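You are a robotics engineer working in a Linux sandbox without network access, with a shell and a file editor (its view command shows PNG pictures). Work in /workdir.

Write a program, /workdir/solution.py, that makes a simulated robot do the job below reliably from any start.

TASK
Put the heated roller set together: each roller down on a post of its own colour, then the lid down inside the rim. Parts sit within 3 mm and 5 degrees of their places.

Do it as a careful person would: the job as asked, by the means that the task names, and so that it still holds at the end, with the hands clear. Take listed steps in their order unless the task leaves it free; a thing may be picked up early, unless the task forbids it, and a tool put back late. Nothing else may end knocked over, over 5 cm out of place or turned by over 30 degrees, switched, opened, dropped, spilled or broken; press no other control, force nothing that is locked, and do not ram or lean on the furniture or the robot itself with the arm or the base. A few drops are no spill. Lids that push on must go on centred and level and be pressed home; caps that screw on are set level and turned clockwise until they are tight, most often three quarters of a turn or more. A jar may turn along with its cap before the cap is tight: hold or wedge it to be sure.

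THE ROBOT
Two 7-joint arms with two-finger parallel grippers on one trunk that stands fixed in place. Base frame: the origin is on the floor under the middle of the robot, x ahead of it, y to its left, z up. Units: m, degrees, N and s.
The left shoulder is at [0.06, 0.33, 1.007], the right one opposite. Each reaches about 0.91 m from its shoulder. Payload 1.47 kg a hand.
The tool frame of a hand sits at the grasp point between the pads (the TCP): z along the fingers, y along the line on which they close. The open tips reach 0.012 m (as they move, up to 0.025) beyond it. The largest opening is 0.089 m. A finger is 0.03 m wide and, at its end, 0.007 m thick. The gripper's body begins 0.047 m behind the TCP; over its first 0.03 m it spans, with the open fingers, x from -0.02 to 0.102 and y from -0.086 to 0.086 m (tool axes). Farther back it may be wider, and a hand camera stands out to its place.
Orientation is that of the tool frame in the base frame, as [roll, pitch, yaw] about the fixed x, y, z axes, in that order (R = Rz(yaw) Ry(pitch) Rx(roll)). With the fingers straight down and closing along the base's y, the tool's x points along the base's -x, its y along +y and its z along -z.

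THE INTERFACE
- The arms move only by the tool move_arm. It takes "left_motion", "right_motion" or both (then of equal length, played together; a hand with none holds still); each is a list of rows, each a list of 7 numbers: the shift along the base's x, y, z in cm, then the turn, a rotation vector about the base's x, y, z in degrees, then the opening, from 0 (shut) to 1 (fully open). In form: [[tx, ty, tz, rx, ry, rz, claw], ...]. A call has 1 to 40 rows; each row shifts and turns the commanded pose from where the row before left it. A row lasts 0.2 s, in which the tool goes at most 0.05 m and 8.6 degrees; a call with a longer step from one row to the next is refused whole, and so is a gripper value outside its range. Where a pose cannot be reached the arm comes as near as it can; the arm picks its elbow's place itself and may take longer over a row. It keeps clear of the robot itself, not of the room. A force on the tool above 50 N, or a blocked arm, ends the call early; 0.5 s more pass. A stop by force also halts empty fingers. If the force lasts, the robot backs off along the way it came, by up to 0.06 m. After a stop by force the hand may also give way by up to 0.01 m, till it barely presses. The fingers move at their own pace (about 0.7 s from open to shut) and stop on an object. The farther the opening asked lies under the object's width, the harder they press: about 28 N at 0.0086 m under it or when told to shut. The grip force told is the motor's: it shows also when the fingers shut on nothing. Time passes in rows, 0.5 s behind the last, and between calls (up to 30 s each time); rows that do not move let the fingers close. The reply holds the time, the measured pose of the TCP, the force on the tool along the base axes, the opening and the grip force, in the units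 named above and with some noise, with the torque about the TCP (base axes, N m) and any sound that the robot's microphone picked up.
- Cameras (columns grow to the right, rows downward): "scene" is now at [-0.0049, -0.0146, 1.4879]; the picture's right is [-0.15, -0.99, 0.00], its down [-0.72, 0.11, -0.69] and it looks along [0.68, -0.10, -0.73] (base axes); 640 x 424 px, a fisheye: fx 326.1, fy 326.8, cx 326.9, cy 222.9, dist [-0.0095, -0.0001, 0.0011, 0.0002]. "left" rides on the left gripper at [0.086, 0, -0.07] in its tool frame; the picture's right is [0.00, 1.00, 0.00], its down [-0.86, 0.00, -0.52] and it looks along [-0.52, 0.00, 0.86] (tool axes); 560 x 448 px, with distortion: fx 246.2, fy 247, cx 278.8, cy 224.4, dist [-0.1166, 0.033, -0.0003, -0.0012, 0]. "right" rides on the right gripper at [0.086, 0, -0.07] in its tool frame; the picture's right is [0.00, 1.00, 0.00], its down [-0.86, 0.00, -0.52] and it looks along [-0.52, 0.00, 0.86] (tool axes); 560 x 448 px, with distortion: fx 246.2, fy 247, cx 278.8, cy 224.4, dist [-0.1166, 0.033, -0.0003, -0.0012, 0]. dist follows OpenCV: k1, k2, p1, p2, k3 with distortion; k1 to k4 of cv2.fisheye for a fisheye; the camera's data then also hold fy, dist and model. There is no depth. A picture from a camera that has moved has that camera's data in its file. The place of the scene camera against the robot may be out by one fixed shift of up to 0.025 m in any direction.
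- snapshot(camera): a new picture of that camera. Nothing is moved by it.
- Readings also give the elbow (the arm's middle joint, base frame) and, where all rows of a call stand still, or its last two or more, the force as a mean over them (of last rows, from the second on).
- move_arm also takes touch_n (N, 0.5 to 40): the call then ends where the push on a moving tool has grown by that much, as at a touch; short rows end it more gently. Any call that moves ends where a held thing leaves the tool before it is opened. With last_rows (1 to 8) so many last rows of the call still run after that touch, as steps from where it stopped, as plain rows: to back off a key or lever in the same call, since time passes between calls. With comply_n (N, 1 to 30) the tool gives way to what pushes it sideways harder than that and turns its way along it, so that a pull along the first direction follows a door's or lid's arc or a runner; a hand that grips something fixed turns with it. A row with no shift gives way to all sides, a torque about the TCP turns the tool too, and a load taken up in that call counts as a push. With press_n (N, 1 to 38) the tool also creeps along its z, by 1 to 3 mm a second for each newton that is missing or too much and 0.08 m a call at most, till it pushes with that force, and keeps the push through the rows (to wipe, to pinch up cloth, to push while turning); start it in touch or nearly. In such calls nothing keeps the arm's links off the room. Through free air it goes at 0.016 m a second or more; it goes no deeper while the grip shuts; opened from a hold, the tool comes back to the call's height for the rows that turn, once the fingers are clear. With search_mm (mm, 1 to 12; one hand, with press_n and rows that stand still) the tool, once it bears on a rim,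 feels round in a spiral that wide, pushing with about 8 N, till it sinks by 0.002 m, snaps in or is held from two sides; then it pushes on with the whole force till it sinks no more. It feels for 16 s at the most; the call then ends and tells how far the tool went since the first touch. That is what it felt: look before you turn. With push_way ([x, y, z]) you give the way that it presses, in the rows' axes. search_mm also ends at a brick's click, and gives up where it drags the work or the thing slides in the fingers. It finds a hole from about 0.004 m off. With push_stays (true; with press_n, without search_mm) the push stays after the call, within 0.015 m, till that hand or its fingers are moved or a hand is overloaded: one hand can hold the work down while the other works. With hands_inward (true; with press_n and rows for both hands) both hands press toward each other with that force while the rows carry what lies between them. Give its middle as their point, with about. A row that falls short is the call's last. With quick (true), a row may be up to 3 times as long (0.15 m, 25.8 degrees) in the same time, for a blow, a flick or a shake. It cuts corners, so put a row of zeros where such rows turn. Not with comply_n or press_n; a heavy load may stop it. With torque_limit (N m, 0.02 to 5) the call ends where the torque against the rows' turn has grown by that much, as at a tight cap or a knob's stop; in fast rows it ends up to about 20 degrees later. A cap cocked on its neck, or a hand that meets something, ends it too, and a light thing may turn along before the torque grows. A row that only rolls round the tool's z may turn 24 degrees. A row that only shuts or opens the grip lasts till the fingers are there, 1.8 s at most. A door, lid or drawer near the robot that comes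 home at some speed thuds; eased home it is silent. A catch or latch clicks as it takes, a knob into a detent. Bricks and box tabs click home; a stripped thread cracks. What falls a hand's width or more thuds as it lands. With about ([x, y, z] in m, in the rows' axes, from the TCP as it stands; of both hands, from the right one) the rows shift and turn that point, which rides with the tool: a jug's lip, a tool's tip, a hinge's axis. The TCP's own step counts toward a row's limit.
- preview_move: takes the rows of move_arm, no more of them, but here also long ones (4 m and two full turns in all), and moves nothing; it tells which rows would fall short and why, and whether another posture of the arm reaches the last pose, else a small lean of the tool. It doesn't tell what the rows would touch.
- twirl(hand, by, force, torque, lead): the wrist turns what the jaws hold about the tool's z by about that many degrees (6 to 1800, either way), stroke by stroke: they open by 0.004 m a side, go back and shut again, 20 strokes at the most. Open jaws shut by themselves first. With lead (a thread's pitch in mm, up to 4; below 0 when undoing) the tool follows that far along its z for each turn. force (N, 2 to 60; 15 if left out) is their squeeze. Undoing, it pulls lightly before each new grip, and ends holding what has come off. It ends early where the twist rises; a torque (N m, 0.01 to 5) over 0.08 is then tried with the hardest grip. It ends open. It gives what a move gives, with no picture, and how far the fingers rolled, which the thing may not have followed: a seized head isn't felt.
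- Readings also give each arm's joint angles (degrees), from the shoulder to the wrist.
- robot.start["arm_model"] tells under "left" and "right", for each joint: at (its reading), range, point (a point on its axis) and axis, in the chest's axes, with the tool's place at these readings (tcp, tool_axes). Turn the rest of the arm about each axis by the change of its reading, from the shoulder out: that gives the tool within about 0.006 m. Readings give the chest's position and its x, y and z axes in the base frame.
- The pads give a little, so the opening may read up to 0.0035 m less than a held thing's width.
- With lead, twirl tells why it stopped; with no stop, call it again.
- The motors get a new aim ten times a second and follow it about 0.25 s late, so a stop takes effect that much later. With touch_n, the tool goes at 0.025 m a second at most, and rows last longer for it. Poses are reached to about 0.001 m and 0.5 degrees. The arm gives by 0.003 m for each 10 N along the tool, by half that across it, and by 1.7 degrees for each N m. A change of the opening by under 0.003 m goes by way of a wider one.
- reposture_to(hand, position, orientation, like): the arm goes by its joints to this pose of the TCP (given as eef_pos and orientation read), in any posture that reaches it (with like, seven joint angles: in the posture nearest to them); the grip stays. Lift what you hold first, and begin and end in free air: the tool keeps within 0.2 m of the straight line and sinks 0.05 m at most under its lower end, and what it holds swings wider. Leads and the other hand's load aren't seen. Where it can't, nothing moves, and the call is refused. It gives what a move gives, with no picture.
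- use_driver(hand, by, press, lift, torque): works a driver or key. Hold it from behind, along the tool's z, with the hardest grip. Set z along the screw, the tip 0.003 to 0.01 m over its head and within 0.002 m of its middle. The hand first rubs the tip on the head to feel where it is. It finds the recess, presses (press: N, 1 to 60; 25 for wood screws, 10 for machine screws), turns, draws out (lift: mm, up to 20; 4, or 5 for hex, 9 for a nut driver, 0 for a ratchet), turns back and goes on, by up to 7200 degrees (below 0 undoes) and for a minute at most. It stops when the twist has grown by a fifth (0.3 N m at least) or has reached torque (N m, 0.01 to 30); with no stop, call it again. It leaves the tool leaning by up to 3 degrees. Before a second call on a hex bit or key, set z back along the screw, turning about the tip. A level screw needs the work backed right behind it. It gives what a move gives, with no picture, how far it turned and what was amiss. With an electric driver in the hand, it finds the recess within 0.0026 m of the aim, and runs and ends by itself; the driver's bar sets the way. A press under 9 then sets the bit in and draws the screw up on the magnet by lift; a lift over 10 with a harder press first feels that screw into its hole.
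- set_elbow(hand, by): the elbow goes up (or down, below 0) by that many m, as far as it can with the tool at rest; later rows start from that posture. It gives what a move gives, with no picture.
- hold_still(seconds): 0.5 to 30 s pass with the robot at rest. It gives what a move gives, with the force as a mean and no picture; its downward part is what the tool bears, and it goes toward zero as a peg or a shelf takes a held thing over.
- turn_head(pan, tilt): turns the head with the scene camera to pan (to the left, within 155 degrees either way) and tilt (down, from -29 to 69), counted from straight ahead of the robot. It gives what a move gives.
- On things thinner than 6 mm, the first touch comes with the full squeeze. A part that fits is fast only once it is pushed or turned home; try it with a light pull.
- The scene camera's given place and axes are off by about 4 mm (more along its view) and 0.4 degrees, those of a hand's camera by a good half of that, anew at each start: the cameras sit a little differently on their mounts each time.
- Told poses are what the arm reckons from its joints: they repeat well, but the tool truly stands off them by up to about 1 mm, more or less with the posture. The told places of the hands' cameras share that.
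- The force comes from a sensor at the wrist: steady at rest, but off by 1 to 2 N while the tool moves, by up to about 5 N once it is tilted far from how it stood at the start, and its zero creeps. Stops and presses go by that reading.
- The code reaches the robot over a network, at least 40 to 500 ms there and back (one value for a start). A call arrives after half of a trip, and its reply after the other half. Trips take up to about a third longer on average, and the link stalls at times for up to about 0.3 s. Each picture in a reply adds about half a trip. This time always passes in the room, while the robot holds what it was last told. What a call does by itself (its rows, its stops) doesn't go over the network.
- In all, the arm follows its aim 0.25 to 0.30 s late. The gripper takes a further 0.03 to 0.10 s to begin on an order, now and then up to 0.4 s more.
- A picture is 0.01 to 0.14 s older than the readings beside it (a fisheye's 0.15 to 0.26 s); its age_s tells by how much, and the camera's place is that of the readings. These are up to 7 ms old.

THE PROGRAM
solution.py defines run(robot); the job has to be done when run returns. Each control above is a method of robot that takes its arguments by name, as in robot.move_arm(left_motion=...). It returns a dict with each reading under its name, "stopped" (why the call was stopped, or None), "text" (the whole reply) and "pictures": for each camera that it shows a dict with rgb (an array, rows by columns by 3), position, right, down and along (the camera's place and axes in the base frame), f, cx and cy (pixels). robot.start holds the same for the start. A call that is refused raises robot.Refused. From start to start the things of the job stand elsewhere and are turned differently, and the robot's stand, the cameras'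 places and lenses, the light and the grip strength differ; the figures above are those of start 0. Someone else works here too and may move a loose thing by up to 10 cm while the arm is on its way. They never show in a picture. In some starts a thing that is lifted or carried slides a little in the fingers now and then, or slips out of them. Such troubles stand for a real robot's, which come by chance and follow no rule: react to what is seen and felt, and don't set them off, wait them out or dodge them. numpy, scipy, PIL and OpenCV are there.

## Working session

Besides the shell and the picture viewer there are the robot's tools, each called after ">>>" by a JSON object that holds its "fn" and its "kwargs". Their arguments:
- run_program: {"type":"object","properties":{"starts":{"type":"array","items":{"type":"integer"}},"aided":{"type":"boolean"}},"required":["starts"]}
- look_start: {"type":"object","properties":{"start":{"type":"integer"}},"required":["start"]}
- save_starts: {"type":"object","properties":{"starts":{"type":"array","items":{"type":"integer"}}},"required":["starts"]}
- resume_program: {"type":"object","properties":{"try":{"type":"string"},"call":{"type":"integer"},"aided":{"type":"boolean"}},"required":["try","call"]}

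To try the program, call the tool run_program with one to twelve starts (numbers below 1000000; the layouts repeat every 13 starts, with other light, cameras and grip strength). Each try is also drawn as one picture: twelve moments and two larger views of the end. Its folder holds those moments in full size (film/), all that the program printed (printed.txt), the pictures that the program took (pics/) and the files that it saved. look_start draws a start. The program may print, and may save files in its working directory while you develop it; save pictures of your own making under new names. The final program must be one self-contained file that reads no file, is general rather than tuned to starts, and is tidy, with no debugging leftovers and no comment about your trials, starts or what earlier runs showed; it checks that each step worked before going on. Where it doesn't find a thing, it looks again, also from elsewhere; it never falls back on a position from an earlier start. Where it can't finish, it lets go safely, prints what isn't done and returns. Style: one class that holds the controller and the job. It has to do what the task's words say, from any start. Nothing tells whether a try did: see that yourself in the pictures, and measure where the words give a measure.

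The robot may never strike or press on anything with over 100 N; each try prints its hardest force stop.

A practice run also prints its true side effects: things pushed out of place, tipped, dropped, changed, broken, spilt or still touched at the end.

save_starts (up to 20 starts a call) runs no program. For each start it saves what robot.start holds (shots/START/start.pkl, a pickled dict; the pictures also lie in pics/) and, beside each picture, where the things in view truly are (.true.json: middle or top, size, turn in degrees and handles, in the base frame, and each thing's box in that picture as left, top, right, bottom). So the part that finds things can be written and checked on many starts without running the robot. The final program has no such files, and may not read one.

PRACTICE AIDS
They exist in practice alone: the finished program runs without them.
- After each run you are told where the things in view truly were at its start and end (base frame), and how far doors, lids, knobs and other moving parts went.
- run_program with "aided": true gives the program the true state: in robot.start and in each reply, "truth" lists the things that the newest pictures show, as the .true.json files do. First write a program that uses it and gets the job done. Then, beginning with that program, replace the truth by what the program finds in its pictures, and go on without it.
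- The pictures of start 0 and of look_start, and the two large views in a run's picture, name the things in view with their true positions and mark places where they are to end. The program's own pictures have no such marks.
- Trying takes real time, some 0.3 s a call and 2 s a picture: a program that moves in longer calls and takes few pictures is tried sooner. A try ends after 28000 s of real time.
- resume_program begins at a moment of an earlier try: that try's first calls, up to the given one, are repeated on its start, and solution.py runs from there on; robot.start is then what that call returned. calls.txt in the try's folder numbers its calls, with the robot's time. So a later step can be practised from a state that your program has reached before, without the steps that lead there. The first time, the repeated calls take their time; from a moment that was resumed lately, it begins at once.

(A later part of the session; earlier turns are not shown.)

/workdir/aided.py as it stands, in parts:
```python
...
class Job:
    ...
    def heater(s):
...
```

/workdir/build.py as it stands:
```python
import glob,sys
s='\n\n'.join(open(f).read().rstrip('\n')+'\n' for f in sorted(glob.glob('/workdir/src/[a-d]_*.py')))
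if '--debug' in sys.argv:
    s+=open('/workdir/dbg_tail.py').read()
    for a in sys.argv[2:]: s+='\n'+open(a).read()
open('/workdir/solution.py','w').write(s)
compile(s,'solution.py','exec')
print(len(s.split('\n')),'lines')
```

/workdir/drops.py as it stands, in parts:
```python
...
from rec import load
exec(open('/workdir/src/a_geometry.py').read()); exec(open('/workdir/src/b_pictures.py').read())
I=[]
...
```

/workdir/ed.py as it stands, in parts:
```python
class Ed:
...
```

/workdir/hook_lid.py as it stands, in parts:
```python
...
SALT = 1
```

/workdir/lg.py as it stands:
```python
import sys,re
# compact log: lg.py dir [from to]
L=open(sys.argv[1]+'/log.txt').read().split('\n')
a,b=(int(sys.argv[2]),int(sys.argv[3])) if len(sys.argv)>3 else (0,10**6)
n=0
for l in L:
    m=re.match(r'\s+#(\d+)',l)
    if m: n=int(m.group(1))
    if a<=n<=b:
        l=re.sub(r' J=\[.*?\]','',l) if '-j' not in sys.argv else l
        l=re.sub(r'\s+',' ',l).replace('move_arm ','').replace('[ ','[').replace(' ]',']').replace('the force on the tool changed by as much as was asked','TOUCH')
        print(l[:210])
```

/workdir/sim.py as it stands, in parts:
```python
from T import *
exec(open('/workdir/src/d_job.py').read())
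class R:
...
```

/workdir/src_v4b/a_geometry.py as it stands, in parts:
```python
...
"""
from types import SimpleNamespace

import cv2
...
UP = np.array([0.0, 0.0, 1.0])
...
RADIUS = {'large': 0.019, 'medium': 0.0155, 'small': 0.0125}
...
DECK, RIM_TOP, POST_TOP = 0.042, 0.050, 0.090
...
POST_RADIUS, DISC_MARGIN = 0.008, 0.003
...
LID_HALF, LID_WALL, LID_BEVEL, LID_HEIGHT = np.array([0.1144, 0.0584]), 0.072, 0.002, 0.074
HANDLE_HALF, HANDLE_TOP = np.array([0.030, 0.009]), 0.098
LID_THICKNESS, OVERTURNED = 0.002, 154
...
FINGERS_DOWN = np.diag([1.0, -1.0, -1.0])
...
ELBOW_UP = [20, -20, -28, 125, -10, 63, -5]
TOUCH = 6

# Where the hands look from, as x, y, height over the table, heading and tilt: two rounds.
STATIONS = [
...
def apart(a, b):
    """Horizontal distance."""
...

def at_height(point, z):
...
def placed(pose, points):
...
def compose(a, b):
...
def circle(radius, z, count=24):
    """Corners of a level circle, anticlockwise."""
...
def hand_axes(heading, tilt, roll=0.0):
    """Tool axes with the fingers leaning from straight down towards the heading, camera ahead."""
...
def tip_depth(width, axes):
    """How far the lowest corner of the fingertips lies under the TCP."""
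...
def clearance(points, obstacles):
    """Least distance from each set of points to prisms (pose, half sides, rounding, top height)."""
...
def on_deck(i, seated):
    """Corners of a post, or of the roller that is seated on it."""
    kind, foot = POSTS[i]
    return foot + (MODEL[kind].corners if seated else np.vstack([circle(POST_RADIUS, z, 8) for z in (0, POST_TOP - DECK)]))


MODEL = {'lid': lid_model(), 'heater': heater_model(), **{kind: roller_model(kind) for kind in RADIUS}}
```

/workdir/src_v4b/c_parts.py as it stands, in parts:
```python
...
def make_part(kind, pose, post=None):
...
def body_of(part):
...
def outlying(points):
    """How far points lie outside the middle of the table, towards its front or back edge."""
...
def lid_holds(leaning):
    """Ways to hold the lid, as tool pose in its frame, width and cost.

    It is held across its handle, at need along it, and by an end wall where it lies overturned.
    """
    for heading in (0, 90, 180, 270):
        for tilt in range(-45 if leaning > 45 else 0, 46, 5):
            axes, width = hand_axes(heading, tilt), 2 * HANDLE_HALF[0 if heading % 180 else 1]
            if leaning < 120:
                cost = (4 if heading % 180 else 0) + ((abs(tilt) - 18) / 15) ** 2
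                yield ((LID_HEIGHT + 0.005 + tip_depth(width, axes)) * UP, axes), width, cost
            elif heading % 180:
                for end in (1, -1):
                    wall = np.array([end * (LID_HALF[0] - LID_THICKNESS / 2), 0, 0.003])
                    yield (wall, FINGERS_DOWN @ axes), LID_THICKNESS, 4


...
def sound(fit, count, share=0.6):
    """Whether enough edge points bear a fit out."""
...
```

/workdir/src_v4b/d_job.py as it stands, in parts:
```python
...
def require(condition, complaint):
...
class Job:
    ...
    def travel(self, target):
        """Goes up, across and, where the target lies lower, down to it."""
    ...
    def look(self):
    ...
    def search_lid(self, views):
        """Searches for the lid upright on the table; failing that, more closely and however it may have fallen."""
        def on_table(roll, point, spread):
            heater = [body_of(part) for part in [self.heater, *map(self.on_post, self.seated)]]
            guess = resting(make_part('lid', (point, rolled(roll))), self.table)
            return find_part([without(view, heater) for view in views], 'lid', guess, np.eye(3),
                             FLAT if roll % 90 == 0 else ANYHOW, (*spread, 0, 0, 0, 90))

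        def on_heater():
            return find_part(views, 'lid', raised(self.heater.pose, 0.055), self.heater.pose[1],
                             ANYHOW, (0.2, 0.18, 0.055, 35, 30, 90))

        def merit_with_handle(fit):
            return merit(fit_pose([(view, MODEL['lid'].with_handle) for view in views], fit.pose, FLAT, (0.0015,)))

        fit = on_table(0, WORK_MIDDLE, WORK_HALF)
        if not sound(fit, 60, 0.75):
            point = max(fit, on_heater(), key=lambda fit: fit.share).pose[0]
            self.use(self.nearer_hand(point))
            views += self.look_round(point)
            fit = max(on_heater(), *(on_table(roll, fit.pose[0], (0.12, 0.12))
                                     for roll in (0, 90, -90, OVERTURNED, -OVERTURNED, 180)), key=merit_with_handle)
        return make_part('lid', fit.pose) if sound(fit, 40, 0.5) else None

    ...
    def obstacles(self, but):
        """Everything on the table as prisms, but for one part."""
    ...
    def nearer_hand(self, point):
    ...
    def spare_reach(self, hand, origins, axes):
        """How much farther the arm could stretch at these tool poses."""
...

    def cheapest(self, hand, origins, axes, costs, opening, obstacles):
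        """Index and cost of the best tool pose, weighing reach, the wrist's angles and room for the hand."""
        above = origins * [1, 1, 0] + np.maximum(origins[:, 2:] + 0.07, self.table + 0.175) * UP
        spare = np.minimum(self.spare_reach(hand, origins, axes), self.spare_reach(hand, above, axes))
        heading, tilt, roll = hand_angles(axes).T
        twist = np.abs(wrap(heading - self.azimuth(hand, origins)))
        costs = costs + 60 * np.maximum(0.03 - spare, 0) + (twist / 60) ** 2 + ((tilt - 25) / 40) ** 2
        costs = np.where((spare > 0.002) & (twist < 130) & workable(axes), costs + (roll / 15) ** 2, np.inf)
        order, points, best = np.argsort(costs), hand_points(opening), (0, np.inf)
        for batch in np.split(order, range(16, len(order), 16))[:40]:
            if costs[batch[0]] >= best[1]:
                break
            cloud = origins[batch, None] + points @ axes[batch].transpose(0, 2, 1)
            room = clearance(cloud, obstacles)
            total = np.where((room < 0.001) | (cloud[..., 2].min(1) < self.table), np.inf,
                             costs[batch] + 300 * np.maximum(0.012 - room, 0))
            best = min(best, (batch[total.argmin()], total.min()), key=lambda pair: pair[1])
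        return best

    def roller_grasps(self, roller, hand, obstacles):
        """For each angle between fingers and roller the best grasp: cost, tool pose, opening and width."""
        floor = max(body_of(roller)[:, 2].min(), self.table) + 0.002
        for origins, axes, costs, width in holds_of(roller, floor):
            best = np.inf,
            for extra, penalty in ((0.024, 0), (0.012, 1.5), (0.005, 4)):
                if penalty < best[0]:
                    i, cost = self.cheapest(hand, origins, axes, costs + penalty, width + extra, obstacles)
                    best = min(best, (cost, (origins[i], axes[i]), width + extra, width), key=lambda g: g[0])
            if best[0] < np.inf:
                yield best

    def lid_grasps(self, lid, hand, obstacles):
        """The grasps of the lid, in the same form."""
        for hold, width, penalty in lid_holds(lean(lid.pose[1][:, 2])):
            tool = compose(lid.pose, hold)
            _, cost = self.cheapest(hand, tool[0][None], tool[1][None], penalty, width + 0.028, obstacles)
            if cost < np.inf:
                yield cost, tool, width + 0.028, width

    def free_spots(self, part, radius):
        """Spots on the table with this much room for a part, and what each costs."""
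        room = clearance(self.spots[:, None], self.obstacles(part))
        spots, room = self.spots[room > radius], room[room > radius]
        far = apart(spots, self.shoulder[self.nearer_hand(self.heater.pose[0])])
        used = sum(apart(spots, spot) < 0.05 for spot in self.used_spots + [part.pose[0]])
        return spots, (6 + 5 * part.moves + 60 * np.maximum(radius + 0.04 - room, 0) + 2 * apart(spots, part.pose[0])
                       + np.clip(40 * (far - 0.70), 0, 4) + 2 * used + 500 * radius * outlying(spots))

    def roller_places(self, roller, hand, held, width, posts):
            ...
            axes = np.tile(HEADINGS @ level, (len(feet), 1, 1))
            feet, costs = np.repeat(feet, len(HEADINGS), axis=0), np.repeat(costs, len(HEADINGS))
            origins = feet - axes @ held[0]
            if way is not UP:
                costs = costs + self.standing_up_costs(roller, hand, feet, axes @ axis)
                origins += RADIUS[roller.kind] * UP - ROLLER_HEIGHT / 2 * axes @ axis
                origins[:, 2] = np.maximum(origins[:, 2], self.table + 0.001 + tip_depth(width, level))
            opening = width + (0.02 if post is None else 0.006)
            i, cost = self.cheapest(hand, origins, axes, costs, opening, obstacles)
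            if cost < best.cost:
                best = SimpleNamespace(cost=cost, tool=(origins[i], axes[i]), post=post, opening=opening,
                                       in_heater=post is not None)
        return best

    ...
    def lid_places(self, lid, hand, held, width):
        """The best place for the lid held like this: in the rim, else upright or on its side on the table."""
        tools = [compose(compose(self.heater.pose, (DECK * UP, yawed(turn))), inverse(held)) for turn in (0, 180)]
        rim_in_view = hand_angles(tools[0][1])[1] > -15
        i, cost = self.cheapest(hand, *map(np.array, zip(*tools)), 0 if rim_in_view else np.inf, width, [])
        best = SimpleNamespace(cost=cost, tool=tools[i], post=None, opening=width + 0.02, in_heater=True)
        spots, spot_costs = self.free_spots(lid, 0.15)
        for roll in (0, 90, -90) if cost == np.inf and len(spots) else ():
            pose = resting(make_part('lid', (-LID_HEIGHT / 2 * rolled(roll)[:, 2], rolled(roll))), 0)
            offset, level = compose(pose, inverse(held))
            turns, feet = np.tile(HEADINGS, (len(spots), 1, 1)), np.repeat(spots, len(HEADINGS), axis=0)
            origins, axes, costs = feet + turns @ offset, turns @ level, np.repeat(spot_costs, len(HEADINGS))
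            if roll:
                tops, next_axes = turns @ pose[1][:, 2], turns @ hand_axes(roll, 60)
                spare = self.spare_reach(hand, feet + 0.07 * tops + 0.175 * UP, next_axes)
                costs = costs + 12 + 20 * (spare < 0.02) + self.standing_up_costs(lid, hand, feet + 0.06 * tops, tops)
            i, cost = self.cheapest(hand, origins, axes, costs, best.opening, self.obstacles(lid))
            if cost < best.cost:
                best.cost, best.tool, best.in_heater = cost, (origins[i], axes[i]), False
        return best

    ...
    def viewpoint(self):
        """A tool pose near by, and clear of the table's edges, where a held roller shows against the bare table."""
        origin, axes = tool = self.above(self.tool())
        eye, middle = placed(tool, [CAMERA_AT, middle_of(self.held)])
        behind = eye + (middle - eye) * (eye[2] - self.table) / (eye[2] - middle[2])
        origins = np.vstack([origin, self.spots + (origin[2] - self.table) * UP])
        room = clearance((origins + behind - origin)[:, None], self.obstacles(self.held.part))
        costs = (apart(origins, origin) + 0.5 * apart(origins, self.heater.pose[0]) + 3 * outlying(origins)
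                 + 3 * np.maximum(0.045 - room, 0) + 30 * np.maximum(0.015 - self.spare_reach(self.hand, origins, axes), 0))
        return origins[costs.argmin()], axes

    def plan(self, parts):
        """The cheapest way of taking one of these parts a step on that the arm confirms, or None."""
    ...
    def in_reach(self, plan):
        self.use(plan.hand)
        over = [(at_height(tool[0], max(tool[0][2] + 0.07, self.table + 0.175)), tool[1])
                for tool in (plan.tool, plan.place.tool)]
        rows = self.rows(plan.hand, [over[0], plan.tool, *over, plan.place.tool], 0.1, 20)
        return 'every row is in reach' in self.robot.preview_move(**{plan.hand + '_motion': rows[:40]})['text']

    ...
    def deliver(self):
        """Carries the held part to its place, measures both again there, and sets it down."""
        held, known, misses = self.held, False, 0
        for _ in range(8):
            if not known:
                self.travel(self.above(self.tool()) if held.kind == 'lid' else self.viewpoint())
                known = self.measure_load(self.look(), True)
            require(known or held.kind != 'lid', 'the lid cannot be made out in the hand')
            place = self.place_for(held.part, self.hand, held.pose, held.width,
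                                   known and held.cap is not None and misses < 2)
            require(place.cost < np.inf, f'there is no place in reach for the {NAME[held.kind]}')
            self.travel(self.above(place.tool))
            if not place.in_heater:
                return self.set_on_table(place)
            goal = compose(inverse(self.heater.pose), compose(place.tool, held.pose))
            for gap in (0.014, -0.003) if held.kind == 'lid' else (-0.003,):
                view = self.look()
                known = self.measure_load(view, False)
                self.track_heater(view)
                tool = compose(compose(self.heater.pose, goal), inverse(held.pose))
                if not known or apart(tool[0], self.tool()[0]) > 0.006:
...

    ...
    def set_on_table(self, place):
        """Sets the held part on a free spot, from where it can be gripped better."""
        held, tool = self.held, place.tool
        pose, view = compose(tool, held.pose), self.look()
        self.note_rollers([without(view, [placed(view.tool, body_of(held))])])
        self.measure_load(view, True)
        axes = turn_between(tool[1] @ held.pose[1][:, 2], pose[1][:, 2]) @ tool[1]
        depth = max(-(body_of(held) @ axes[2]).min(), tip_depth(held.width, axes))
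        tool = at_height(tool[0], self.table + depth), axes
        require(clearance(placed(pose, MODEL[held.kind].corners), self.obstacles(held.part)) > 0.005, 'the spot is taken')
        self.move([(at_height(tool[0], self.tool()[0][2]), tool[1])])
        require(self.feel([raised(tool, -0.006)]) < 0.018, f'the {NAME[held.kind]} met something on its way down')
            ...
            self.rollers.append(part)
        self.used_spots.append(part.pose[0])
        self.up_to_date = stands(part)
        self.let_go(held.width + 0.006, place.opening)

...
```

```bash
cd /workdir; cat > e1.py <<'EOF'
from ed import Ed
rep=Ed('a_geometry.py')
rep("""TOUCH = 6
""","""TOUCH = 6
CARRY_HEIGHT = {'lid': 0.235, **dict.fromkeys(RADIUS, 0.175)}
""")
rep=Ed('d_job.py')
rep("sound(fit, 60, 0.75)","sound(fit, 60, 0.82)")
rep("""    def cheapest(self, hand, origins, axes, costs, opening, obstacles):
        \"\"\"Index and cost of the best tool pose, weighing reach, the wrist's angles and room for the hand.\"\"\"
        above = origins * [1, 1, 0] + np.maximum(origins[:, 2:] + 0.07, self.table + 0.175) * UP
        spare = np.minimum(self.spare_reach(hand, origins, axes), self.spare_reach(hand, above, axes))
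""","""    def carried(self, part, origins):
        \"\"\"About where the TCP will be when it carries a part over these places.\"\"\"
        return origins * [1, 1, 0] + np.maximum(origins[..., 2:] + 0.07, self.table + CARRY_HEIGHT[part.kind]) * UP

    def cheapest(self, part, hand, origins, axes, costs, opening, obstacles):
        \"\"\"Index and cost of the best tool pose, weighing reach, the wrist's angles and room for the hand.\"\"\"
        spare = np.minimum(*(self.spare_reach(hand, at, axes) for at in (origins, self.carried(part, origins))))
""")
rep("self.cheapest(hand, origins, axes, costs + penalty,","self.cheapest(roller, hand, origins, axes, costs + penalty,")
rep("self.cheapest(hand, tool[0][None]","self.cheapest(lid, hand, tool[0][None]")
rep("self.cheapest(hand, origins, axes, costs, opening, obstacles)\n            if cost < best.cost","self.cheapest(roller, hand, origins, axes, costs, opening, obstacles)\n            if cost < best.cost")
rep("self.cheapest(hand, *map(","self.cheapest(lid, hand, *map(")
rep("self.cheapest(hand, origins, axes, costs, best.opening","self.cheapest(lid, hand, origins, axes, costs, best.opening")
rep("""feet + 0.07 * tops + 0.175 * UP, next_axes)""","""self.carried(lid, feet + 0.07 * tops), next_axes)""")
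rep("""        over = [(at_height(tool[0], max(tool[0][2] + 0.07, self.table + 0.175)), tool[1])
                for tool in (plan.tool, plan.place.tool)]
""","""        over = [(self.carried(plan.part, origin), axes) for origin, axes in (plan.tool, plan.place.tool)]
""")
rep("""            self.travel(self.above(place.tool))
            if not place.in_heater:
                return self.set_on_table(place)
""","""            if not place.in_heater:
                return self.set_on_table(place)
            self.travel(self.above(place.tool))
""")
rep("""        held, tool = self.held, place.tool
        pose, view = compose(tool, held.pose), self.look()
""","""        held, tool = self.held, place.tool
        pose = compose(tool, held.pose)
        self.used_spots.append(pose[0])
        self.travel(self.above(tool))
        view = self.look()
""")
rep("""        self.used_spots.append(part.pose[0])
""","")
EOF
python e1.py; grep -n "cheapest(" src/*.py sim.py t15.py; awk 'length>120{print FILENAME": "FNR": "length}' src/*.py; (python t23.py 018_start3:2 018_start8:4 > o1.txt 2>&1 &  python t23.py 017_start5:3 018_start5:1 > o2.txt 2>&1; wait); cat o1.txt o2.txt; cat t15.py; cat sim.py
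```

```text
src/d_job.py:423:    def cheapest(self, part, hand, origins, axes, costs, opening, obstacles):
src/d_job.py:448:                    i, cost = self.cheapest(roller, hand, origins, axes, costs + penalty, width + extra, obstacles)
src/d_job.py:457:            _, cost = self.cheapest(lid, hand, tool[0][None], tool[1][None], penalty, width + 0.028, obstacles)
src/d_job.py:498:            i, cost = self.cheapest(roller, hand, origins, axes, costs, opening, obstacles)
src/d_job.py:515:        i, cost = self.cheapest(lid, hand, *map(np.array, zip(*tools)), 0 if rim_in_view else np.inf, width, [])
src/d_job.py:527:            i, cost = self.cheapest(lid, hand, origins, axes, costs, best.opening, self.obstacles(lid))
src/a_geometry.py: 272: 123
src/d_job.py: 545: 124
src/d_job.py: 707: 122
([0.699, -0.605, 0.788], 154)
right 34.3 grasp [ 0.6  -0.55  0.83] [-109.87  -15.18    0.12] w 0.002 -> [ 0.59 -0.54  0.8 ] [-135.   50.    0.] lid [ 0.67 -0.61  0.8 ] lean 90 -135
right 18.0 grasp [ 0.59 -0.69  0.8 ] [45. 60.  0.] w 0.06 -> [ 0.64 -0.67  0.84] [-127.5  -30.    -0. ] lid [ 0.64 -0.67  0.74] lean 0 -145
right 0.1 grasp [ 0.64 -0.67  0.85] [-37.5  20.   -0. ] w 0.018 -> heater [ 0.71 -0.36  0.89] [-17.37  20.06   0.02] lid [ 0.71 -0.36  0.78] lean 0 -179
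([0.509, -0.344, 0.788], 154)
right 33.3 grasp [ 0.39 -0.35  0.83] [-75.92 -14.62   0.03] w 0.002 -> [ 0.56 -0.25  0.8 ] [-120.   50.    0.] lid [ 0.66 -0.31  0.8 ] lean 90 -120
right 15.8 grasp [ 0.61 -0.4   0.8 ] [60. 60.  0.] w 0.06 -> [ 0.64 -0.37  0.84] [ 60. -30.   0.] lid [ 0.64 -0.37  0.74] lean 0 103
right 0.3 grasp [ 0.64 -0.37  0.85] [-30.  20.   0.] w 0.018 -> heater [ 0.62 -0.06  0.89] [ 7.01 19.96  0.07] lid [ 0.62 -0.06  0.78] lean 0 -51
([0.576, -0.527, 0.789], 180)
right 37.5 grasp [ 0.5  -0.44  0.84] [ 40.33 -34.99   0.  ] w 0.002 -> [ 0.54 -0.58  0.8 ] [90. 55.  0.] lid [ 0.66 -0.58  0.8 ] lean 90 90
right 16.8 grasp [ 0.66 -0.48  0.8 ] [-90.  60.   0.] w 0.06 -> [ 0.66 -0.47  0.84] [ 60. -30.   0.] lid [ 0.66 -0.47  0.74] lean 0 -144
right 0.2 grasp [ 0.66 -0.47  0.85] [-30.  20.  -0.] w 0.018 -> heater [ 0.68 -0.2   0.89] [-4.19 19.98 -0.  ] lid [ 0.68 -0.2   0.78] lean 0 1
([0.69, -0.481, 0.788], 154)
right 35.4 grasp [ 0.6  -0.4   0.83] [-121.57  -13.67   -0.12] w 0.002 -> [ 0.59 -0.4   0.8 ] [-127.5   50.     0. ] lid [ 0.68 -0.46  0.8 ] lean 90 -128
right 16.7 grasp [ 0.62 -0.54  0.8 ] [52.5 60.   0. ] w 0.06 -> [ 0.63 -0.49  0.84] [-82.5 -30.   -0. ] lid [ 0.63 -0.49  0.74] lean 0 -132
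right 0.3 grasp [ 0.63 -0.49  0.85] [ 7.5 20.  -0. ] w 0.018 -> heater [ 0.68 -0.2   0.89] [-4.16 19.97  0.01] lid [ 0.68 -0.2   0.78] lean 0 -18
# symbolic run of the planner on layouts with fallen rollers
from sim import *
import json,os
def layout(n):
    T=[]
    for f in glob.glob(f'shots/{n}/pics/*.true.json'):
        d=json.load(open(f))
        for t in d.get('things',d):
            if not any(np.linalg.norm(np.array(t['centre'])-o['centre'])<0.004 for o in T): T.append(t)
    H=[t for t in T if t['name']=='roller heater'][0]; L=[t for t in T if t['name']=='heater lid'][0]
    return (*H['centre'][:2],H['yaw']),(*L['centre'][:2],L['yaw']),[(t['name'].split()[0],*t['centre'][:2]) for t in T if t['name'].endswith(' roller')]
def scenario(n,seed,verbose=False):
    rng=np.random.default_rng(seed); H,L,Rs=layout(n)
    j=mk(n,H,L,Rs,[]); j.hand='right'
    corners=np.vstack([body_of(p) for p in [j.heater,*j.loose()]]); low,high=corners.min(0)+0.03,corners.max(0)-0.03
    j.spots=grid(np.arange(low[0],high[0],0.025),np.arange(low[1],high[1],0.025),[j.table])
    steps=[]; drops=0
    for it in range(45):
        plan=None
        for parts in j.choices():
            plan=j.plan(parts)
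            if plan: break
        if not plan: return 'STUCK',steps,j
        p=plan.part; j.tried.append((plan.hand,plan.tool))
        if p.kind=='lid': return 'ok',steps,j
        held=compose(inverse(plan.tool),p.pose); j.forget(p); pose=compose(plan.place.tool,held)
        if verbose: print(p.kind,middle_of(p),'lean',round(lean(p.pose[1][:,2])),plan.hand,round(plan.cost,1),hand_angles(plan.tool[1]),'->',plan.place.post,pose[0],round(lean(pose[1][:,2])),hand_angles(plan.place.tool[1]))
        if drops<3 and rng.random()<0.3:
            drops+=1
            for _ in range(500):
                f=rng.choice([0,rng.random(),1]); c=middle_of(p)*(1-f)+f*plan.place.tool[0]+rng.normal(size=3)*(0.03+0.04*f)
                ax=yawed(rng.uniform(0,360))[:,0]
                r=make_part(p.kind,(at_height(c,j.table+RADIUS[p.kind])-ROLLER_HEIGHT/2*ax,turn_between(UP,ax)))
                if clearance(np.vstack([body_of(r),(body_of(r)+middle_of(r))/2]),j.obstacles(r))>0.0005 and 0.49<c[0]<0.91: break
            j.rollers.append(r); steps.append('D')
            if verbose: print('   drop',middle_of(r),ax,j.beside_heater(middle_of(r)))
        elif plan.place.post is not None: j.seated.add(plan.place.post); steps.append('P')
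        else:
            r=make_part(p.kind,pose); r.pose=raised(r.pose,j.table-body_of(r)[:,2].min()); r.moves=p.moves+1 if stands(r) else 0
            j.rollers.append(r); j.used_spots.append(middle_of(r)); steps.append(('u' if stands(r) else 'l') if p.post is None else 'O')
        if sum(j.missing(k) for k in RADIUS)>0 and not j.rollers: return 'ok(short)',steps,j
    return 'LOOP',steps,j
if __name__=='__main__':
    if sys.argv[1]=='v': print(scenario(int(sys.argv[2]),int(sys.argv[3]),True)[:2])
    else:
        for seed in range(int(sys.argv[1]),int(sys.argv[2])):
            t=time.time(); r,steps,j=scenario(seed%13,seed); print(seed%13,seed,r,''.join(steps),round(time.time()-t),flush=True)
from T import *
exec(open('/workdir/src/d_job.py').read())
class R:
    Refused=KeyError
    def preview_move(s,**k): return {'text':'every row is in reach'}
def mk(n,heater,lid,rollers,seated,table=0.74):
    rob=R(); rob.start=pickle.load(open(f'shots/{n}/start.pkl','rb'))
    j=Job(rob); j.use=lambda h:setattr(j,'hand',h); j.table=table
    j.heater=make_part('heater',(np.array([*heater[:2],table]),yawed(heater[2])))
    j.lid=make_part('lid',(np.array([*lid[:2],table]),yawed(lid[2])))
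    for k,x,y,*a in rollers:
        j.rollers.append(make_part(k,(np.array([x,y,table]),np.eye(3)) if not a else (np.array([x,y,table+RADIUS[k]]),turn_between(UP,yawed(a[0])[:,0]))))
    j.seated=set(seated)
    j.spots=grid(np.arange(0.55,0.86,0.025),np.arange(-0.4,0.2,0.025),[table])
    return j
```

```bash
cd /workdir; cat > e1.py <<'EOF'
from ed import Ed
rep=Ed('d_job.py')
rep("""        far = apart(spots, self.shoulder[self.nearer_hand(self.heater.pose[0])])
        used = sum(apart(spots, spot) < 0.05 for spot in self.used_spots + [part.pose[0]])
        return spots, (6 + 5 * part.moves + 60 * np.maximum(radius + 0.04 - room, 0) + 2 * apart(spots, part.pose[0])
                       + np.clip(40 * (far - 0.70), 0, 4) + 2 * used + 500 * radius * outlying(spots))
""","""        far = apart(spots, self.shoulder[self.nearer_hand(self.heater.pose[0])]) + radius - 0.74
        used = sum(apart(spots, spot) < 0.05 for spot in self.used_spots + [part.pose[0]])
        costs = 60 * np.maximum(radius + 0.04 - room, 0) + np.clip(40 * far, 0, 4) + 500 * radius * outlying(spots)
        return spots, costs + 6 + 5 * part.moves + 2 * used + 2 * apart(spots, part.pose[0])
""")
rep("""        costs = (apart(origins, origin) + 0.5 * apart(origins, self.heater.pose[0]) + 3 * outlying(origins)
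                 + 3 * np.maximum(0.045 - room, 0) + 30 * np.maximum(0.015 - self.spare_reach(self.hand, origins, axes), 0))
""","""        spare = self.spare_reach(self.hand, origins, axes)
        costs = (apart(origins, origin) + 0.5 * apart(origins, self.heater.pose[0]) + 3 * outlying(origins)
                 + 3 * np.maximum(0.045 - room, 0) + 30 * np.maximum(0.015 - spare, 0))
""")
rep("""        require(clearance(placed(pose, MODEL[held.kind].corners), self.obstacles(held.part)) > 0.005, 'the spot is taken')
""","""        require(clearance(body_of(make_part(held.kind, pose)), self.obstacles(held.part)) > 0.005, 'the spot is taken')
""")
rep=Ed('a_geometry.py')
rep("""    return foot + (MODEL[kind].corners if seated else np.vstack([circle(POST_RADIUS, z, 8) for z in (0, POST_TOP - DECK)]))
""","""    post = np.vstack([circle(POST_RADIUS, z, 8) for z in (0, POST_TOP - DECK)])
    return foot + (MODEL[kind].corners if seated else post)
""")
EOF
python e1.py; awk 'length>120{print FILENAME": "FNR": "length}' src/*.py; (python t23.py 018_start3:2 018_start8:4 > o1.txt 2>&1 &  python t23.py 017_start5:3 018_start5:1 > o2.txt 2>&1; wait); cat o1.txt o2.txt; sed -i 's/^SALT = .*/SALT = 2/' hook_lid.py; python build.py --debug hook_lid.py
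```

```text
([0.699, -0.605, 0.788], 154)
right 37.0 grasp [ 0.6  -0.55  0.83] [-109.87  -15.18    0.12] w 0.002 -> [ 0.57 -0.52  0.8 ] [-127.5   50.     0. ] lid [ 0.66 -0.59  0.8 ] lean 90 -128
right 20.3 grasp [ 0.6  -0.67  0.8 ] [52.5 60.   0. ] w 0.06 -> [ 0.62 -0.62  0.84] [ 52.5 -30.   -0. ] lid [ 0.62 -0.62  0.74] lean 0 25
right 0.1 grasp [ 0.62 -0.62  0.85] [-37.5  20.    0. ] w 0.018 -> heater [ 0.71 -0.36  0.89] [-17.37  20.06   0.02] lid [ 0.71 -0.36  0.78] lean 0 -179
([0.509, -0.344, 0.788], 154)
right 33.3 grasp [ 0.39 -0.35  0.83] [-75.92 -14.62   0.03] w 0.002 -> [ 0.56 -0.25  0.8 ] [-120.   50.    0.] lid [ 0.66 -0.31  0.8 ] lean 90 -120
right 15.8 grasp [ 0.61 -0.4   0.8 ] [60. 60.  0.] w 0.06 -> [ 0.64 -0.37  0.84] [ 60. -30.   0.] lid [ 0.64 -0.37  0.74] lean 0 103
right 0.3 grasp [ 0.64 -0.37  0.85] [-30.  20.   0.] w 0.018 -> heater [ 0.62 -0.06  0.89] [ 7.01 19.96  0.07] lid [ 0.62 -0.06  0.78] lean 0 -51
([0.576, -0.527, 0.789], 180)
right 38.4 grasp [ 0.5  -0.44  0.84] [ 40.33 -39.99   0.  ] w 0.002 -> [ 0.52 -0.59  0.8 ] [97.5 50.   0. ] lid [ 0.64 -0.58  0.8 ] lean 90 98
right 16.5 grasp [ 0.62 -0.48  0.8 ] [-82.5  60.   -0. ] w 0.06 -> [ 0.63 -0.47  0.84] [ 52.5 -30.   -0. ] lid [ 0.63 -0.47  0.74] lean 0 -24
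right 0.3 grasp [ 0.63 -0.47  0.85] [-37.5  20.    0. ] w 0.018 -> heater [ 0.68 -0.2   0.89] [-4.19 19.98 -0.  ] lid [ 0.68 -0.2   0.78] lean 0 1
([0.69, -0.481, 0.788], 154)
right 36.0 grasp [ 0.6  -0.4   0.83] [-121.57  -13.67   -0.12] w 0.002 -> [ 0.58 -0.39  0.8 ] [-135.   50.    0.] lid [ 0.66 -0.47  0.8 ] lean 90 -135
right 17.1 grasp [ 0.59 -0.54  0.8 ] [45. 60.  0.] w 0.06 -> [ 0.63 -0.52  0.84] [ 52.5 -30.   -0. ] lid [ 0.63 -0.52  0.74] lean 0 3
right 0.2 grasp [ 0.63 -0.52  0.85] [-37.5  20.    0. ] w 0.018 -> heater [ 0.68 -0.2   0.89] [-4.16 19.97  0.01] lid [ 0.68 -0.2   0.78] lean 0 -18
1637 lines
```

>>> {"fn": "run_program", "kwargs": {"starts": [3,0,1,2,4,6], "aided": true}}

```text
start 3: the program ran to its end; ended at 530 s after 252 calls; force stops 0; side effects: none; picture: runs/020_start3/film.png
truly, at the start (base frame, m): roller heater middle [0.715, -0.361, 0.785], turned 163.0 degrees; large roller middle [0.563, 0.072, 0.771], turned 155.0 degrees; large roller middle [0.791, -0.042, 0.771], turned 74.0 degrees; medium roller middle [0.527, -0.309, 0.771], turned 150.0 degrees; medium roller middle [0.675, -0.213, 0.771], turned 10.0 degrees; medium roller middle [0.635, -0.02, 0.771], turned -3.0 degrees; medium roller middle [0.538, -0.073, 0.771], turned 175.0 degrees; small roller middle [0.675, 0.068, 0.771], turned 90.0 degrees; small roller middle [0.558, -0.178, 0.771], turned -101.0 degrees; heater lid middle [0.663, -0.628, 0.789], turned 41.0 degrees
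truly, at the end (base frame, m): roller heater middle [0.715, -0.361, 0.785], turned 163.0 degrees; large roller middle [0.787, -0.415, 0.813], turned 110.0 degrees; large roller middle [0.803, -0.361, 0.813], turned 99.0 degrees; medium roller middle [0.733, -0.398, 0.813], turned 135.0 degrees; medium roller middle [0.68, -0.382, 0.813], turned -10.0 degrees; medium roller middle [0.696, -0.328, 0.813], turned -34.0 degrees; medium roller middle [0.75, -0.345, 0.813], turned 145.0 degrees; small roller middle [0.626, -0.365, 0.813], turned 62.0 degrees; small roller middle [0.643, -0.311, 0.813], turned -116.0 degrees; heater lid middle [0.784, -0.643, 0.789], turned 12.0 degrees
Looking again, because the fingers did not close on the large roller
Looking again, because dropped on purpose
Not done: the lid is not down inside the rim.

start 0: the program ran to its end; ended at 423 s after 220 calls; force stops 0; side effects: none; picture: runs/020_start0/film.png
truly, at the start (base frame, m): roller heater middle [0.715, -0.224, 0.785], turned -78.0 degrees; large roller middle [0.729, -0.021, 0.771], turned -5.0 degrees; large roller middle [0.737, 0.184, 0.771], turned -75.0 degrees; medium roller middle [0.536, 0.121, 0.771], turned 137.0 degrees; medium roller middle [0.559, -0.066, 0.771], turned 157.0 degrees; medium roller middle [0.655, 0.168, 0.771], turned 79.0 degrees; medium roller middle [0.61, 0.037, 0.771], turned 63.0 degrees; small roller middle [0.885, 0.068, 0.771], turned -153.0 degrees; small roller middle [0.615, -0.411, 0.771], turned -160.0 degrees; heater lid middle [0.674, -0.545, 0.789], turned 21.0 degrees
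truly, at the end (base frame, m): roller heater middle [0.715, -0.224, 0.785], turned -78.0 degrees; large roller middle [0.728, -0.135, 0.813], turned -14.0 degrees; large roller middle [0.673, -0.147, 0.813], turned -60.0 degrees; medium roller middle [0.75, -0.245, 0.813], turned 100.0 degrees; medium roller middle [0.695, -0.256, 0.813], turned 135.0 degrees; medium roller middle [0.684, -0.202, 0.813], turned -11.0 degrees; medium roller middle [0.739, -0.19, 0.813], turned 48.0 degrees; small roller middle [0.761, -0.3, 0.813], turned 166.0 degrees; small roller middle [0.707, -0.312, 0.813], turned -152.0 degrees; heater lid middle [0.718, -0.224, 0.831], turned -78.0 degrees
Looking again, because the lid slipped out of the fingers
The set is put together.

start 1: the program ran to its end; ended at 393 s after 194 calls; force stops 0; side effects: none; picture: runs/020_start1/film.png
truly, at the start (base frame, m): roller heater middle [0.706, -0.196, 0.785], turned -83.0 degrees; large roller middle [0.645, 0.059, 0.771], turned -129.0 degrees; large roller middle [0.566, -0.124, 0.771], turned -90.0 degrees; medium roller middle [0.547, 0.006, 0.771], turned -1.0 degrees; medium roller middle [0.771, 0.073, 0.771], turned -15.0 degrees; medium roller middle [0.643, -0.007, 0.771], turned 143.0 degrees; medium roller middle [0.62, 0.141, 0.771], turned -53.0 degrees; small roller middle [0.525, 0.083, 0.771], turned -151.0 degrees; small roller middle [0.538, -0.321, 0.771], turned -95.0 degrees; heater lid middle [0.652, -0.488, 0.789], turned 171.0 degrees
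truly, at the end (base frame, m): roller heater middle [0.706, -0.196, 0.785], turned -83.0 degrees; large roller middle [0.727, -0.108, 0.813], turned -167.0 degrees; large roller middle [0.671, -0.116, 0.813], turned -90.0 degrees; medium roller middle [0.733, -0.165, 0.813], turned -31.0 degrees; medium roller middle [0.678, -0.171, 0.813], turned -52.0 degrees; medium roller middle [0.74, -0.22, 0.813], turned 120.0 degrees; medium roller middle [0.684, -0.227, 0.813], turned -83.0 degrees; small roller middle [0.691, -0.282, 0.813], turned 172.0 degrees; small roller middle [0.747, -0.276, 0.813], turned -88.0 degrees; heater lid middle [0.71, -0.196, 0.831], turned -83.0 degrees
Looking again, because dropped on purpose
While getting clear: the arm fell short
The set is put together.

start 2: the program ran to its end; ended at 503 s after 235 calls; force stops 0; side effects: none; picture: runs/020_start2/film.png
truly, at the start (base frame, m): roller heater middle [0.654, -0.25, 0.785], turned 70.0 degrees; large roller middle [0.819, -0.103, 0.771], turned -93.0 degrees; large roller middle [0.738, 0.216, 0.771], turned 33.0 degrees; medium roller middle [0.7, -0.01, 0.771], turned -75.0 degrees; medium roller middle [0.636, -0.052, 0.771], turned 137.0 degrees; medium roller middle [0.675, 0.205, 0.771], turned -91.0 degrees; medium roller middle [0.722, 0.053, 0.771], turned 27.0 degrees; small roller middle [0.839, -0.189, 0.771], turned -143.0 degrees; small roller middle [0.736, 0.119, 0.771], turned -18.0 degrees; heater lid middle [0.732, -0.551, 0.789], turned 11.0 degrees
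truly, at the end (base frame, m): roller heater middle [0.654, -0.25, 0.785], turned 70.0 degrees; large roller middle [0.65, -0.338, 0.813], turned -114.0 degrees; large roller middle [0.596, -0.318, 0.813], turned -12.0 degrees; medium roller middle [0.669, -0.284, 0.813], turned -120.0 degrees; medium roller middle [0.616, -0.266, 0.813], turned 159.0 degrees; medium roller middle [0.635, -0.213, 0.813], turned -120.0 degrees; medium roller middle [0.688, -0.232, 0.813], turned 4.0 degrees; small roller middle [0.706, -0.179, 0.813], turned -158.0 degrees; small roller middle [0.654, -0.16, 0.813], turned -41.0 degrees; heater lid middle [0.864, -0.48, 0.789], turned 67.0 degrees
Looking again, because dropped on purpose
Not done: the lid is not down inside the rim.

start 4: the program ran to its end; ended at 598 s after 293 calls; force stops 0; side effects: none; picture: runs/020_start4/film.png
truly, at the start (base frame, m): roller heater middle [0.682, -0.2, 0.785], turned -90.0 degrees; large roller middle [0.553, -0.3, 0.771], turned -43.0 degrees; large roller middle [0.7, 0.148, 0.771], turned 138.0 degrees; medium roller middle [0.632, 0.105, 0.771], turned 114.0 degrees; medium roller middle [0.573, -0.115, 0.771], turned 100.0 degrees; medium roller middle [0.818, -0.037, 0.771], turned -32.0 degrees; medium roller middle [0.692, 0.013, 0.771], turned -42.0 degrees; small roller middle [0.816, -0.115, 0.771], turned -137.0 degrees; small roller middle [0.578, 0.032, 0.771], turned -29.0 degrees; heater lid middle [0.614, -0.484, 0.789], turned 84.0 degrees
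truly, at the end (base frame, m): roller heater middle [0.682, -0.2, 0.785], turned -90.0 degrees; large roller middle [0.657, -0.116, 0.813], turned -21.0 degrees; large roller middle [0.713, -0.116, 0.813], turned 115.0 degrees; medium roller middle [0.714, -0.172, 0.813], turned 105.0 degrees; medium roller middle [0.713, -0.228, 0.813], turned 93.0 degrees; medium roller middle [0.657, -0.228, 0.813], turned -45.0 degrees; medium roller middle [0.657, -0.172, 0.813], turned -79.0 degrees; small roller middle [0.713, -0.284, 0.813], turned -159.0 degrees; small roller middle [0.657, -0.284, 0.813], turned -59.0 degrees; heater lid middle [0.686, -0.2, 0.831], turned 90.0 degrees
Looking again, because the medium roller slipped out of the fingers
Looking again, because the medium roller slipped out of the fingers
Looking again, because the lid is not where it was
Looking again, because dropped on purpose
The set is put together.

start 6: the program ran to its end; ended at 586 s after 279 calls; force stops 0; side effects: none; picture: runs/020_start6/film.png
truly, at the start (base frame, m): roller heater middle [0.69, -0.189, 0.785], turned -14.0 degrees; large roller middle [0.765, -0.035, 0.771], turned 83.0 degrees; large roller middle [0.624, 0.042, 0.771], turned 144.0 degrees; medium roller middle [0.696, -0.037, 0.771], turned -62.0 degrees; medium roller middle [0.538, 0.052, 0.771], turned 127.0 degrees; medium roller middle [0.728, 0.155, 0.771], turned 17.0 degrees; medium roller middle [0.785, 0.03, 0.771], turned 83.0 degrees; small roller middle [0.517, 0.212, 0.771], turned 129.0 degrees; small roller middle [0.545, 0.136, 0.771], turned 115.0 degrees; heater lid middle [0.676, -0.468, 0.789], turned -72.0 degrees
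truly, at the end (base frame, m): roller heater middle [0.69, -0.189, 0.785], turned -14.0 degrees; large roller middle [0.617, -0.139, 0.813], turned 120.0 degrees; large roller middle [0.603, -0.193, 0.813], turned 128.0 degrees; medium roller middle [0.658, -0.207, 0.813], turned -70.0 degrees; medium roller middle [0.725, -0.166, 0.813], turned 105.0 degrees; medium roller middle [0.712, -0.221, 0.813], turned -35.0 degrees; medium roller middle [0.671, -0.152, 0.813], turned 38.0 degrees; small roller middle [0.78, -0.18, 0.813], turned 84.0 degrees; small roller middle [0.766, -0.234, 0.813], turned 77.0 degrees; heater lid middle [0.692, -0.186, 0.831], turned 166.0 degrees
Looking again, because the fingers met something on their way down
Looking again, because dropped on purpose
The set is put together.
```

```bash
cd /workdir; for s in 3 2; do echo == $s; python lg.py runs/020_start$s | grep -n -E "DROP|plan |pick|take_stock|RAISED|set_on|find_part lid n=1 |measure_load|preview" | sed -n '/DROP/,$p' | sed 's/table=.*lid=/lid=/' | head -16; done; python lg.py runs/020_start6 | grep -B8 -A2 "met something" | cut -c1-200;  python lg.py runs/020_start4 | grep -B8 -A2 "not where" | cut -c1-200
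```

```text
== 3
311:DROP lid at [-0.0074 0.0696 0.2244]
349:take_stock [22.2s] True lid=[0.7838 -0.6419 0.8383] ax[0. 0. -1.] yaw11.6
351:plan [0.3s] None
386:take_stock [24.2s] True lid=[0.7838 -0.6417 0.8382] ax[0. 0. -1.] yaw11.7
388:plan [0.4s] None
423:take_stock [22.0s] True lid=[0.7837 -0.6418 0.8382] ax[0. 0. -1.] yaw11.7
425:plan [0.3s] None
== 2
286:DROP lid at [-0.0716 -0.0502 0.225]
324:take_stock [24.8s] True lid=[0.8645 -0.4808 0.8381] ax[0. 0. -1.] yaw67.2
326:plan [0.2s] None
361:take_stock [22.4s] True lid=[0.8638 -0.4803 0.8383] ax[-0. 0. -1.] yaw67.3
363:plan [0.2s] None
398:take_stock [20.7s] True lid=[0.8638 -0.4806 0.8384] ax[-0. 0. -1.] yaw67.3
400:plan [0.2s] None
 small [0.517 0.2108 0.7419] ax[0. 0. 1.] yaw0.0
plan [0.0s] None
 #20 preview 'every row is in reach'
plan [2.8s] large [0.623 0.0412 0.7419] ax[0. 0. 1.] yaw0.0 right cost=0.0 grasp=[0.623 0.0412 0.7979] [30. 25. -0.] open=0.062 post=1 place=[0.6158 -0.1386 0.8397] [22.5 25. -0.]
 #21 t=48.0 right rows=7 -> [0.6231 0.0414 0.8838] [29.9 25.1 -0.] w=0.0621 F=[-0.2, 0.0, 0.0] 
 #22 snap 9 right
 #23 t=52.0 right rows=18 touch -> [0.6235 0.0424 0.8279] [30.2 25.3 0.1] w=0.0621 F=[-0.5, 0.0, 1.0] stopped in row 15 (right hand): TOUCH; the commanded pose now lies on the row's line, as far along
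feel [0.0s] short=30.0mm
pick RAISED RuntimeError('the fingers met something on their way down')
 #24 t=53.9 right rows=6 -> [0.6233 0.0423 0.9734] [30.3 25. 0.1] w=0.0621 F=[0.0, -0.3, -0.2] 
 #25 t=56.4 reposture_to right rows=0 -> [0.4805 -0.4192 1.0275] [0.1 10. -0.2] w=0.0621 F=[0.0, -0.2, -0.1] 
 #213 snap 65 right
 find_heater n=1 count=232 share=0.99 [0.6849 -0.2001 0.7404] ax[0.003 -0.001 1.] yaw-90.1
track_heater [0.0s] [0.6849 -0.2001 0.7404] ax[0.003 -0.001 1.] yaw-90.1
 #214 preview 'every row is in reach'
plan [0.1s] lid [0.6141 -0.484 0.7405] ax[-0. 0. 1.] yaw-95.5 right cost=3.5 grasp=[0.6141 -0.484 0.848] [-95.5 20. 0.] open=0.046 post=None place=[0.6854 -0.2002 0.8899] [89.9 20. 0.2]
 #215 t=439.3 right rows=25 -> [0.6147 -0.4832 0.8976] [-95.5 20. -0.4] w=0.0455 F=[0.0, -0.2, 0.0] 
 #216 snap 66 right
 find_part lid n=1 count=6 share=0.14 [0.6185 -0.4844 0.7406] ax[-0. 0. 1.] yaw-95.2
pick RAISED RuntimeError('the lid is not where it was')
 #217 t=440.9 right rows=4 -> [0.615 -0.4832 0.9732] [-95.4 20. -0.3] w=0.0455 F=[-0.1, -0.3, 0.1] 
 #218 t=443.5 reposture_to right rows=0 -> [0.4796 -0.4198 1.0278] [0. 10. 0.1] w=0.0455 F=[-0.1, 0.2, -0.5] 
```

```bash
cd /workdir; cat > e1.py <<'EOF'
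from ed import Ed
rep=Ed('c_parts.py')
rep("""    for heading in (0, 90, 180, 270):
        for tilt in range(-45 if leaning > 45 else 0, 46, 5):
            axes, width = hand_axes(heading, tilt), 2 * HANDLE_HALF[0 if heading % 180 else 1]
            if leaning < 120:
                cost = (4 if heading % 180 else 0) + ((abs(tilt) - 18) / 15) ** 2
                yield ((LID_HEIGHT + 0.005 + tip_depth(width, axes)) * UP, axes), width, cost
            elif heading % 180:
                for end in (1, -1):
                    wall = np.array([end * (LID_HALF[0] - LID_THICKNESS / 2), 0, 0.003])
                    yield (wall, FINGERS_DOWN @ axes), LID_THICKNESS, 4
""","""    if leaning > 120:
        for end, heading, tilt in product((1, -1), (90, 270), range(-55, 56, 5)):
            wall = np.array([end * (LID_HALF[0] - LID_THICKNESS / 2), 0, 0.003])
            yield (wall, FINGERS_DOWN @ hand_axes(heading, tilt)), LID_THICKNESS, (tilt / 30) ** 2
        return
    for heading, tilt in product((0, 90, 180, 270), range(-40 if leaning > 45 else 0, 46, 5)):
        axes, width = hand_axes(heading, tilt), 2 * HANDLE_HALF[0 if heading % 180 else 1]
        cost = (4 if heading % 180 else 0) + ((abs(tilt) - 18) / 15) ** 2
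        yield ((LID_HEIGHT + 0.005 + tip_depth(width, axes)) * UP, axes), width, cost
""")
rep=Ed('a_geometry.py')
rep("from types import SimpleNamespace\n","from itertools import product\nfrom types import SimpleNamespace\n")
EOF
python e1.py; grep -c take_stock runs/020_start[23]/log.txt; (python t23.py 020_start3:-1 018_start3:2 018_start8:4 > o1.txt 2>&1 &  python t23.py 020_start2:-1 017_start5:3 018_start5:1 > o2.txt 2>&1; wait); cat o1.txt o2.txt; for d in runs/00[89]* runs/01[456]* runs/020*; do grep -H -B3 "deliver RAISED.*\(lid slipped\)" $d/log.txt | grep move_arm | tail -1 | cut -c1-140; done
```

```text
runs/020_start2/log.txt:4
runs/020_start3/log.txt:5
([0.784, -0.643, 0.789], 180)
right 32.7 grasp [ 0.67 -0.66  0.84] [-78.29  55.     0.02] w 0.002 -> [ 0.6  -0.18  0.8 ] [-37.5 -35.    0. ] lid [ 0.67 -0.09  0.8 ] lean 90 142
right 19.1 grasp [ 0.59 -0.03  0.8 ] [-37.5  60.    0. ] w 0.06 -> [ 0.62 -0.07  0.84] [-52.5 -30.    0. ] lid [ 0.62 -0.07  0.74] lean 0 126
right 0.1 grasp [ 0.62 -0.07  0.85] [37.5 20.   0. ] w 0.018 -> heater [ 0.71 -0.36  0.89] [-17.36  20.09   0.02] lid [ 0.71 -0.36  0.78] lean 0 173
([0.699, -0.605, 0.788], 154)
right 34.3 grasp [ 0.6  -0.55  0.83] [70.16 30.18 -0.13] w 0.002 -> [ 0.58 -0.5   0.8 ] [ 22.5 -35.    0. ] lid [ 0.63 -0.6   0.8 ] lean 90 -158
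right 19.3 grasp [ 0.53 -0.64  0.8 ] [22.5 60.   0. ] w 0.06 -> [ 0.64 -0.07  0.84] [-60. -30.   0.] lid [ 0.64 -0.07  0.74] lean 0 -62
right 0.1 grasp [ 0.64 -0.07  0.85] [30. 20. -0.] w 0.018 -> heater [ 0.71 -0.36  0.89] [-17.37  20.06   0.02] lid [ 0.71 -0.36  0.78] lean 0 -179
([0.509, -0.344, 0.788], 154)
right 29.8 grasp [ 0.61 -0.3   0.83] [104.09  29.62  -0.03] w 0.002 -> [ 0.56 -0.5   0.8 ] [-60. -35.   0.] lid [ 0.66 -0.45  0.8 ] lean 90 120
right 15.4 grasp [ 0.61 -0.36  0.8 ] [-60.  60.   0.] w 0.06 -> [ 0.64 -0.39  0.84] [-67.5 -30.    0. ] lid [ 0.64 -0.39  0.74] lean 0 67
right 0.4 grasp [ 0.64 -0.39  0.85] [22.5 20.   0. ] w 0.018 -> heater [ 0.62 -0.06  0.89] [ 7.01 19.96  0.07] lid [ 0.62 -0.06  0.78] lean 0 -51
([0.864, -0.48, 0.789], 180)
right 31.6 grasp [ 0.91 -0.38  0.84] [-22.72  54.99   0.  ] w 0.002 -> [ 0.59 -0.46  0.8 ] [ 22.5 -35.   -0. ] lid [ 0.64 -0.56  0.8 ] lean 90 -158
right 19.0 grasp [ 0.54 -0.6   0.8 ] [22.5 60.  -0. ] w 0.06 -> [ 0.6  -0.6   0.84] [-97.5 -30.   -0. ] lid [ 0.6  -0.6   0.74] lean 0 -145
right 1.2 grasp [ 0.6  -0.6   0.85] [-7.5 20.  -0. ] w 0.018 -> heater [ 0.65 -0.25  0.89] [70.09 19.91  0.02] lid [ 0.65 -0.25  0.78] lean 0 59
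([0.576, -0.527, 0.789], 180)
right 29.2 grasp [ 0.5  -0.44  0.84] [40.33 55.01  0.  ] w 0.002 -> [ 0.59 -0.38  0.8 ] [ 37.5 -35.   -0. ] lid [ 0.66 -0.47  0.8 ] lean 90 -143
right 16.8 grasp [ 0.58 -0.53  0.8 ] [37.5 60.   0. ] w 0.06 -> [ 0.63 -0.52  0.84] [ 52.5 -30.   -0. ] lid [ 0.63 -0.52  0.74] lean 0 -5
right 0.2 grasp [ 0.63 -0.52  0.85] [-37.5  20.    0. ] w 0.018 -> heater [ 0.68 -0.2   0.89] [-4.19 19.98 -0.  ] lid [ 0.68 -0.2   0.78] lean 0 1
([0.69, -0.481, 0.788], 154)
right 29.0 grasp [ 0.6  -0.4   0.83] [58.4  28.67  0.13] w 0.002 -> [ 0.59 -0.38  0.8 ] [ 37.5 -35.    0. ] lid [ 0.66 -0.47  0.8 ] lean 90 -143
right 16.8 grasp [ 0.58 -0.53  0.8 ] [37.5 60.   0. ] w 0.06 -> [ 0.63 -0.52  0.84] [ 52.5 -30.    0. ] lid [ 0.63 -0.52  0.74] lean 0 128
right 0.2 grasp [ 0.63 -0.52  0.85] [-37.5  20.    0. ] w 0.018 -> heater [ 0.68 -0.2   0.89] [-4.16 19.97  0.01] lid [ 0.68 -0.2   0.78] lean 0 -18
runs/016_start32/log.txt-  #306 t=639.9 move_arm right rows=3  -> [ 0.6879 -0.2389  0.9655] [-24.5  20.1  -0.4] w=0.0179 F=[0.3, 0.2, 0.3] J
runs/016_start42/log.txt-  #148 t=286.9 move_arm right rows=3  -> [ 0.6624 -0.6277  0.964 ] [41.7 19.8 -0.2] w=0.0180 F=[0.0, -0.7, 0.5] J=[
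```

```bash
cd /workdir; python build.py --debug hook_lid.py
```

```text
1637 lines
```

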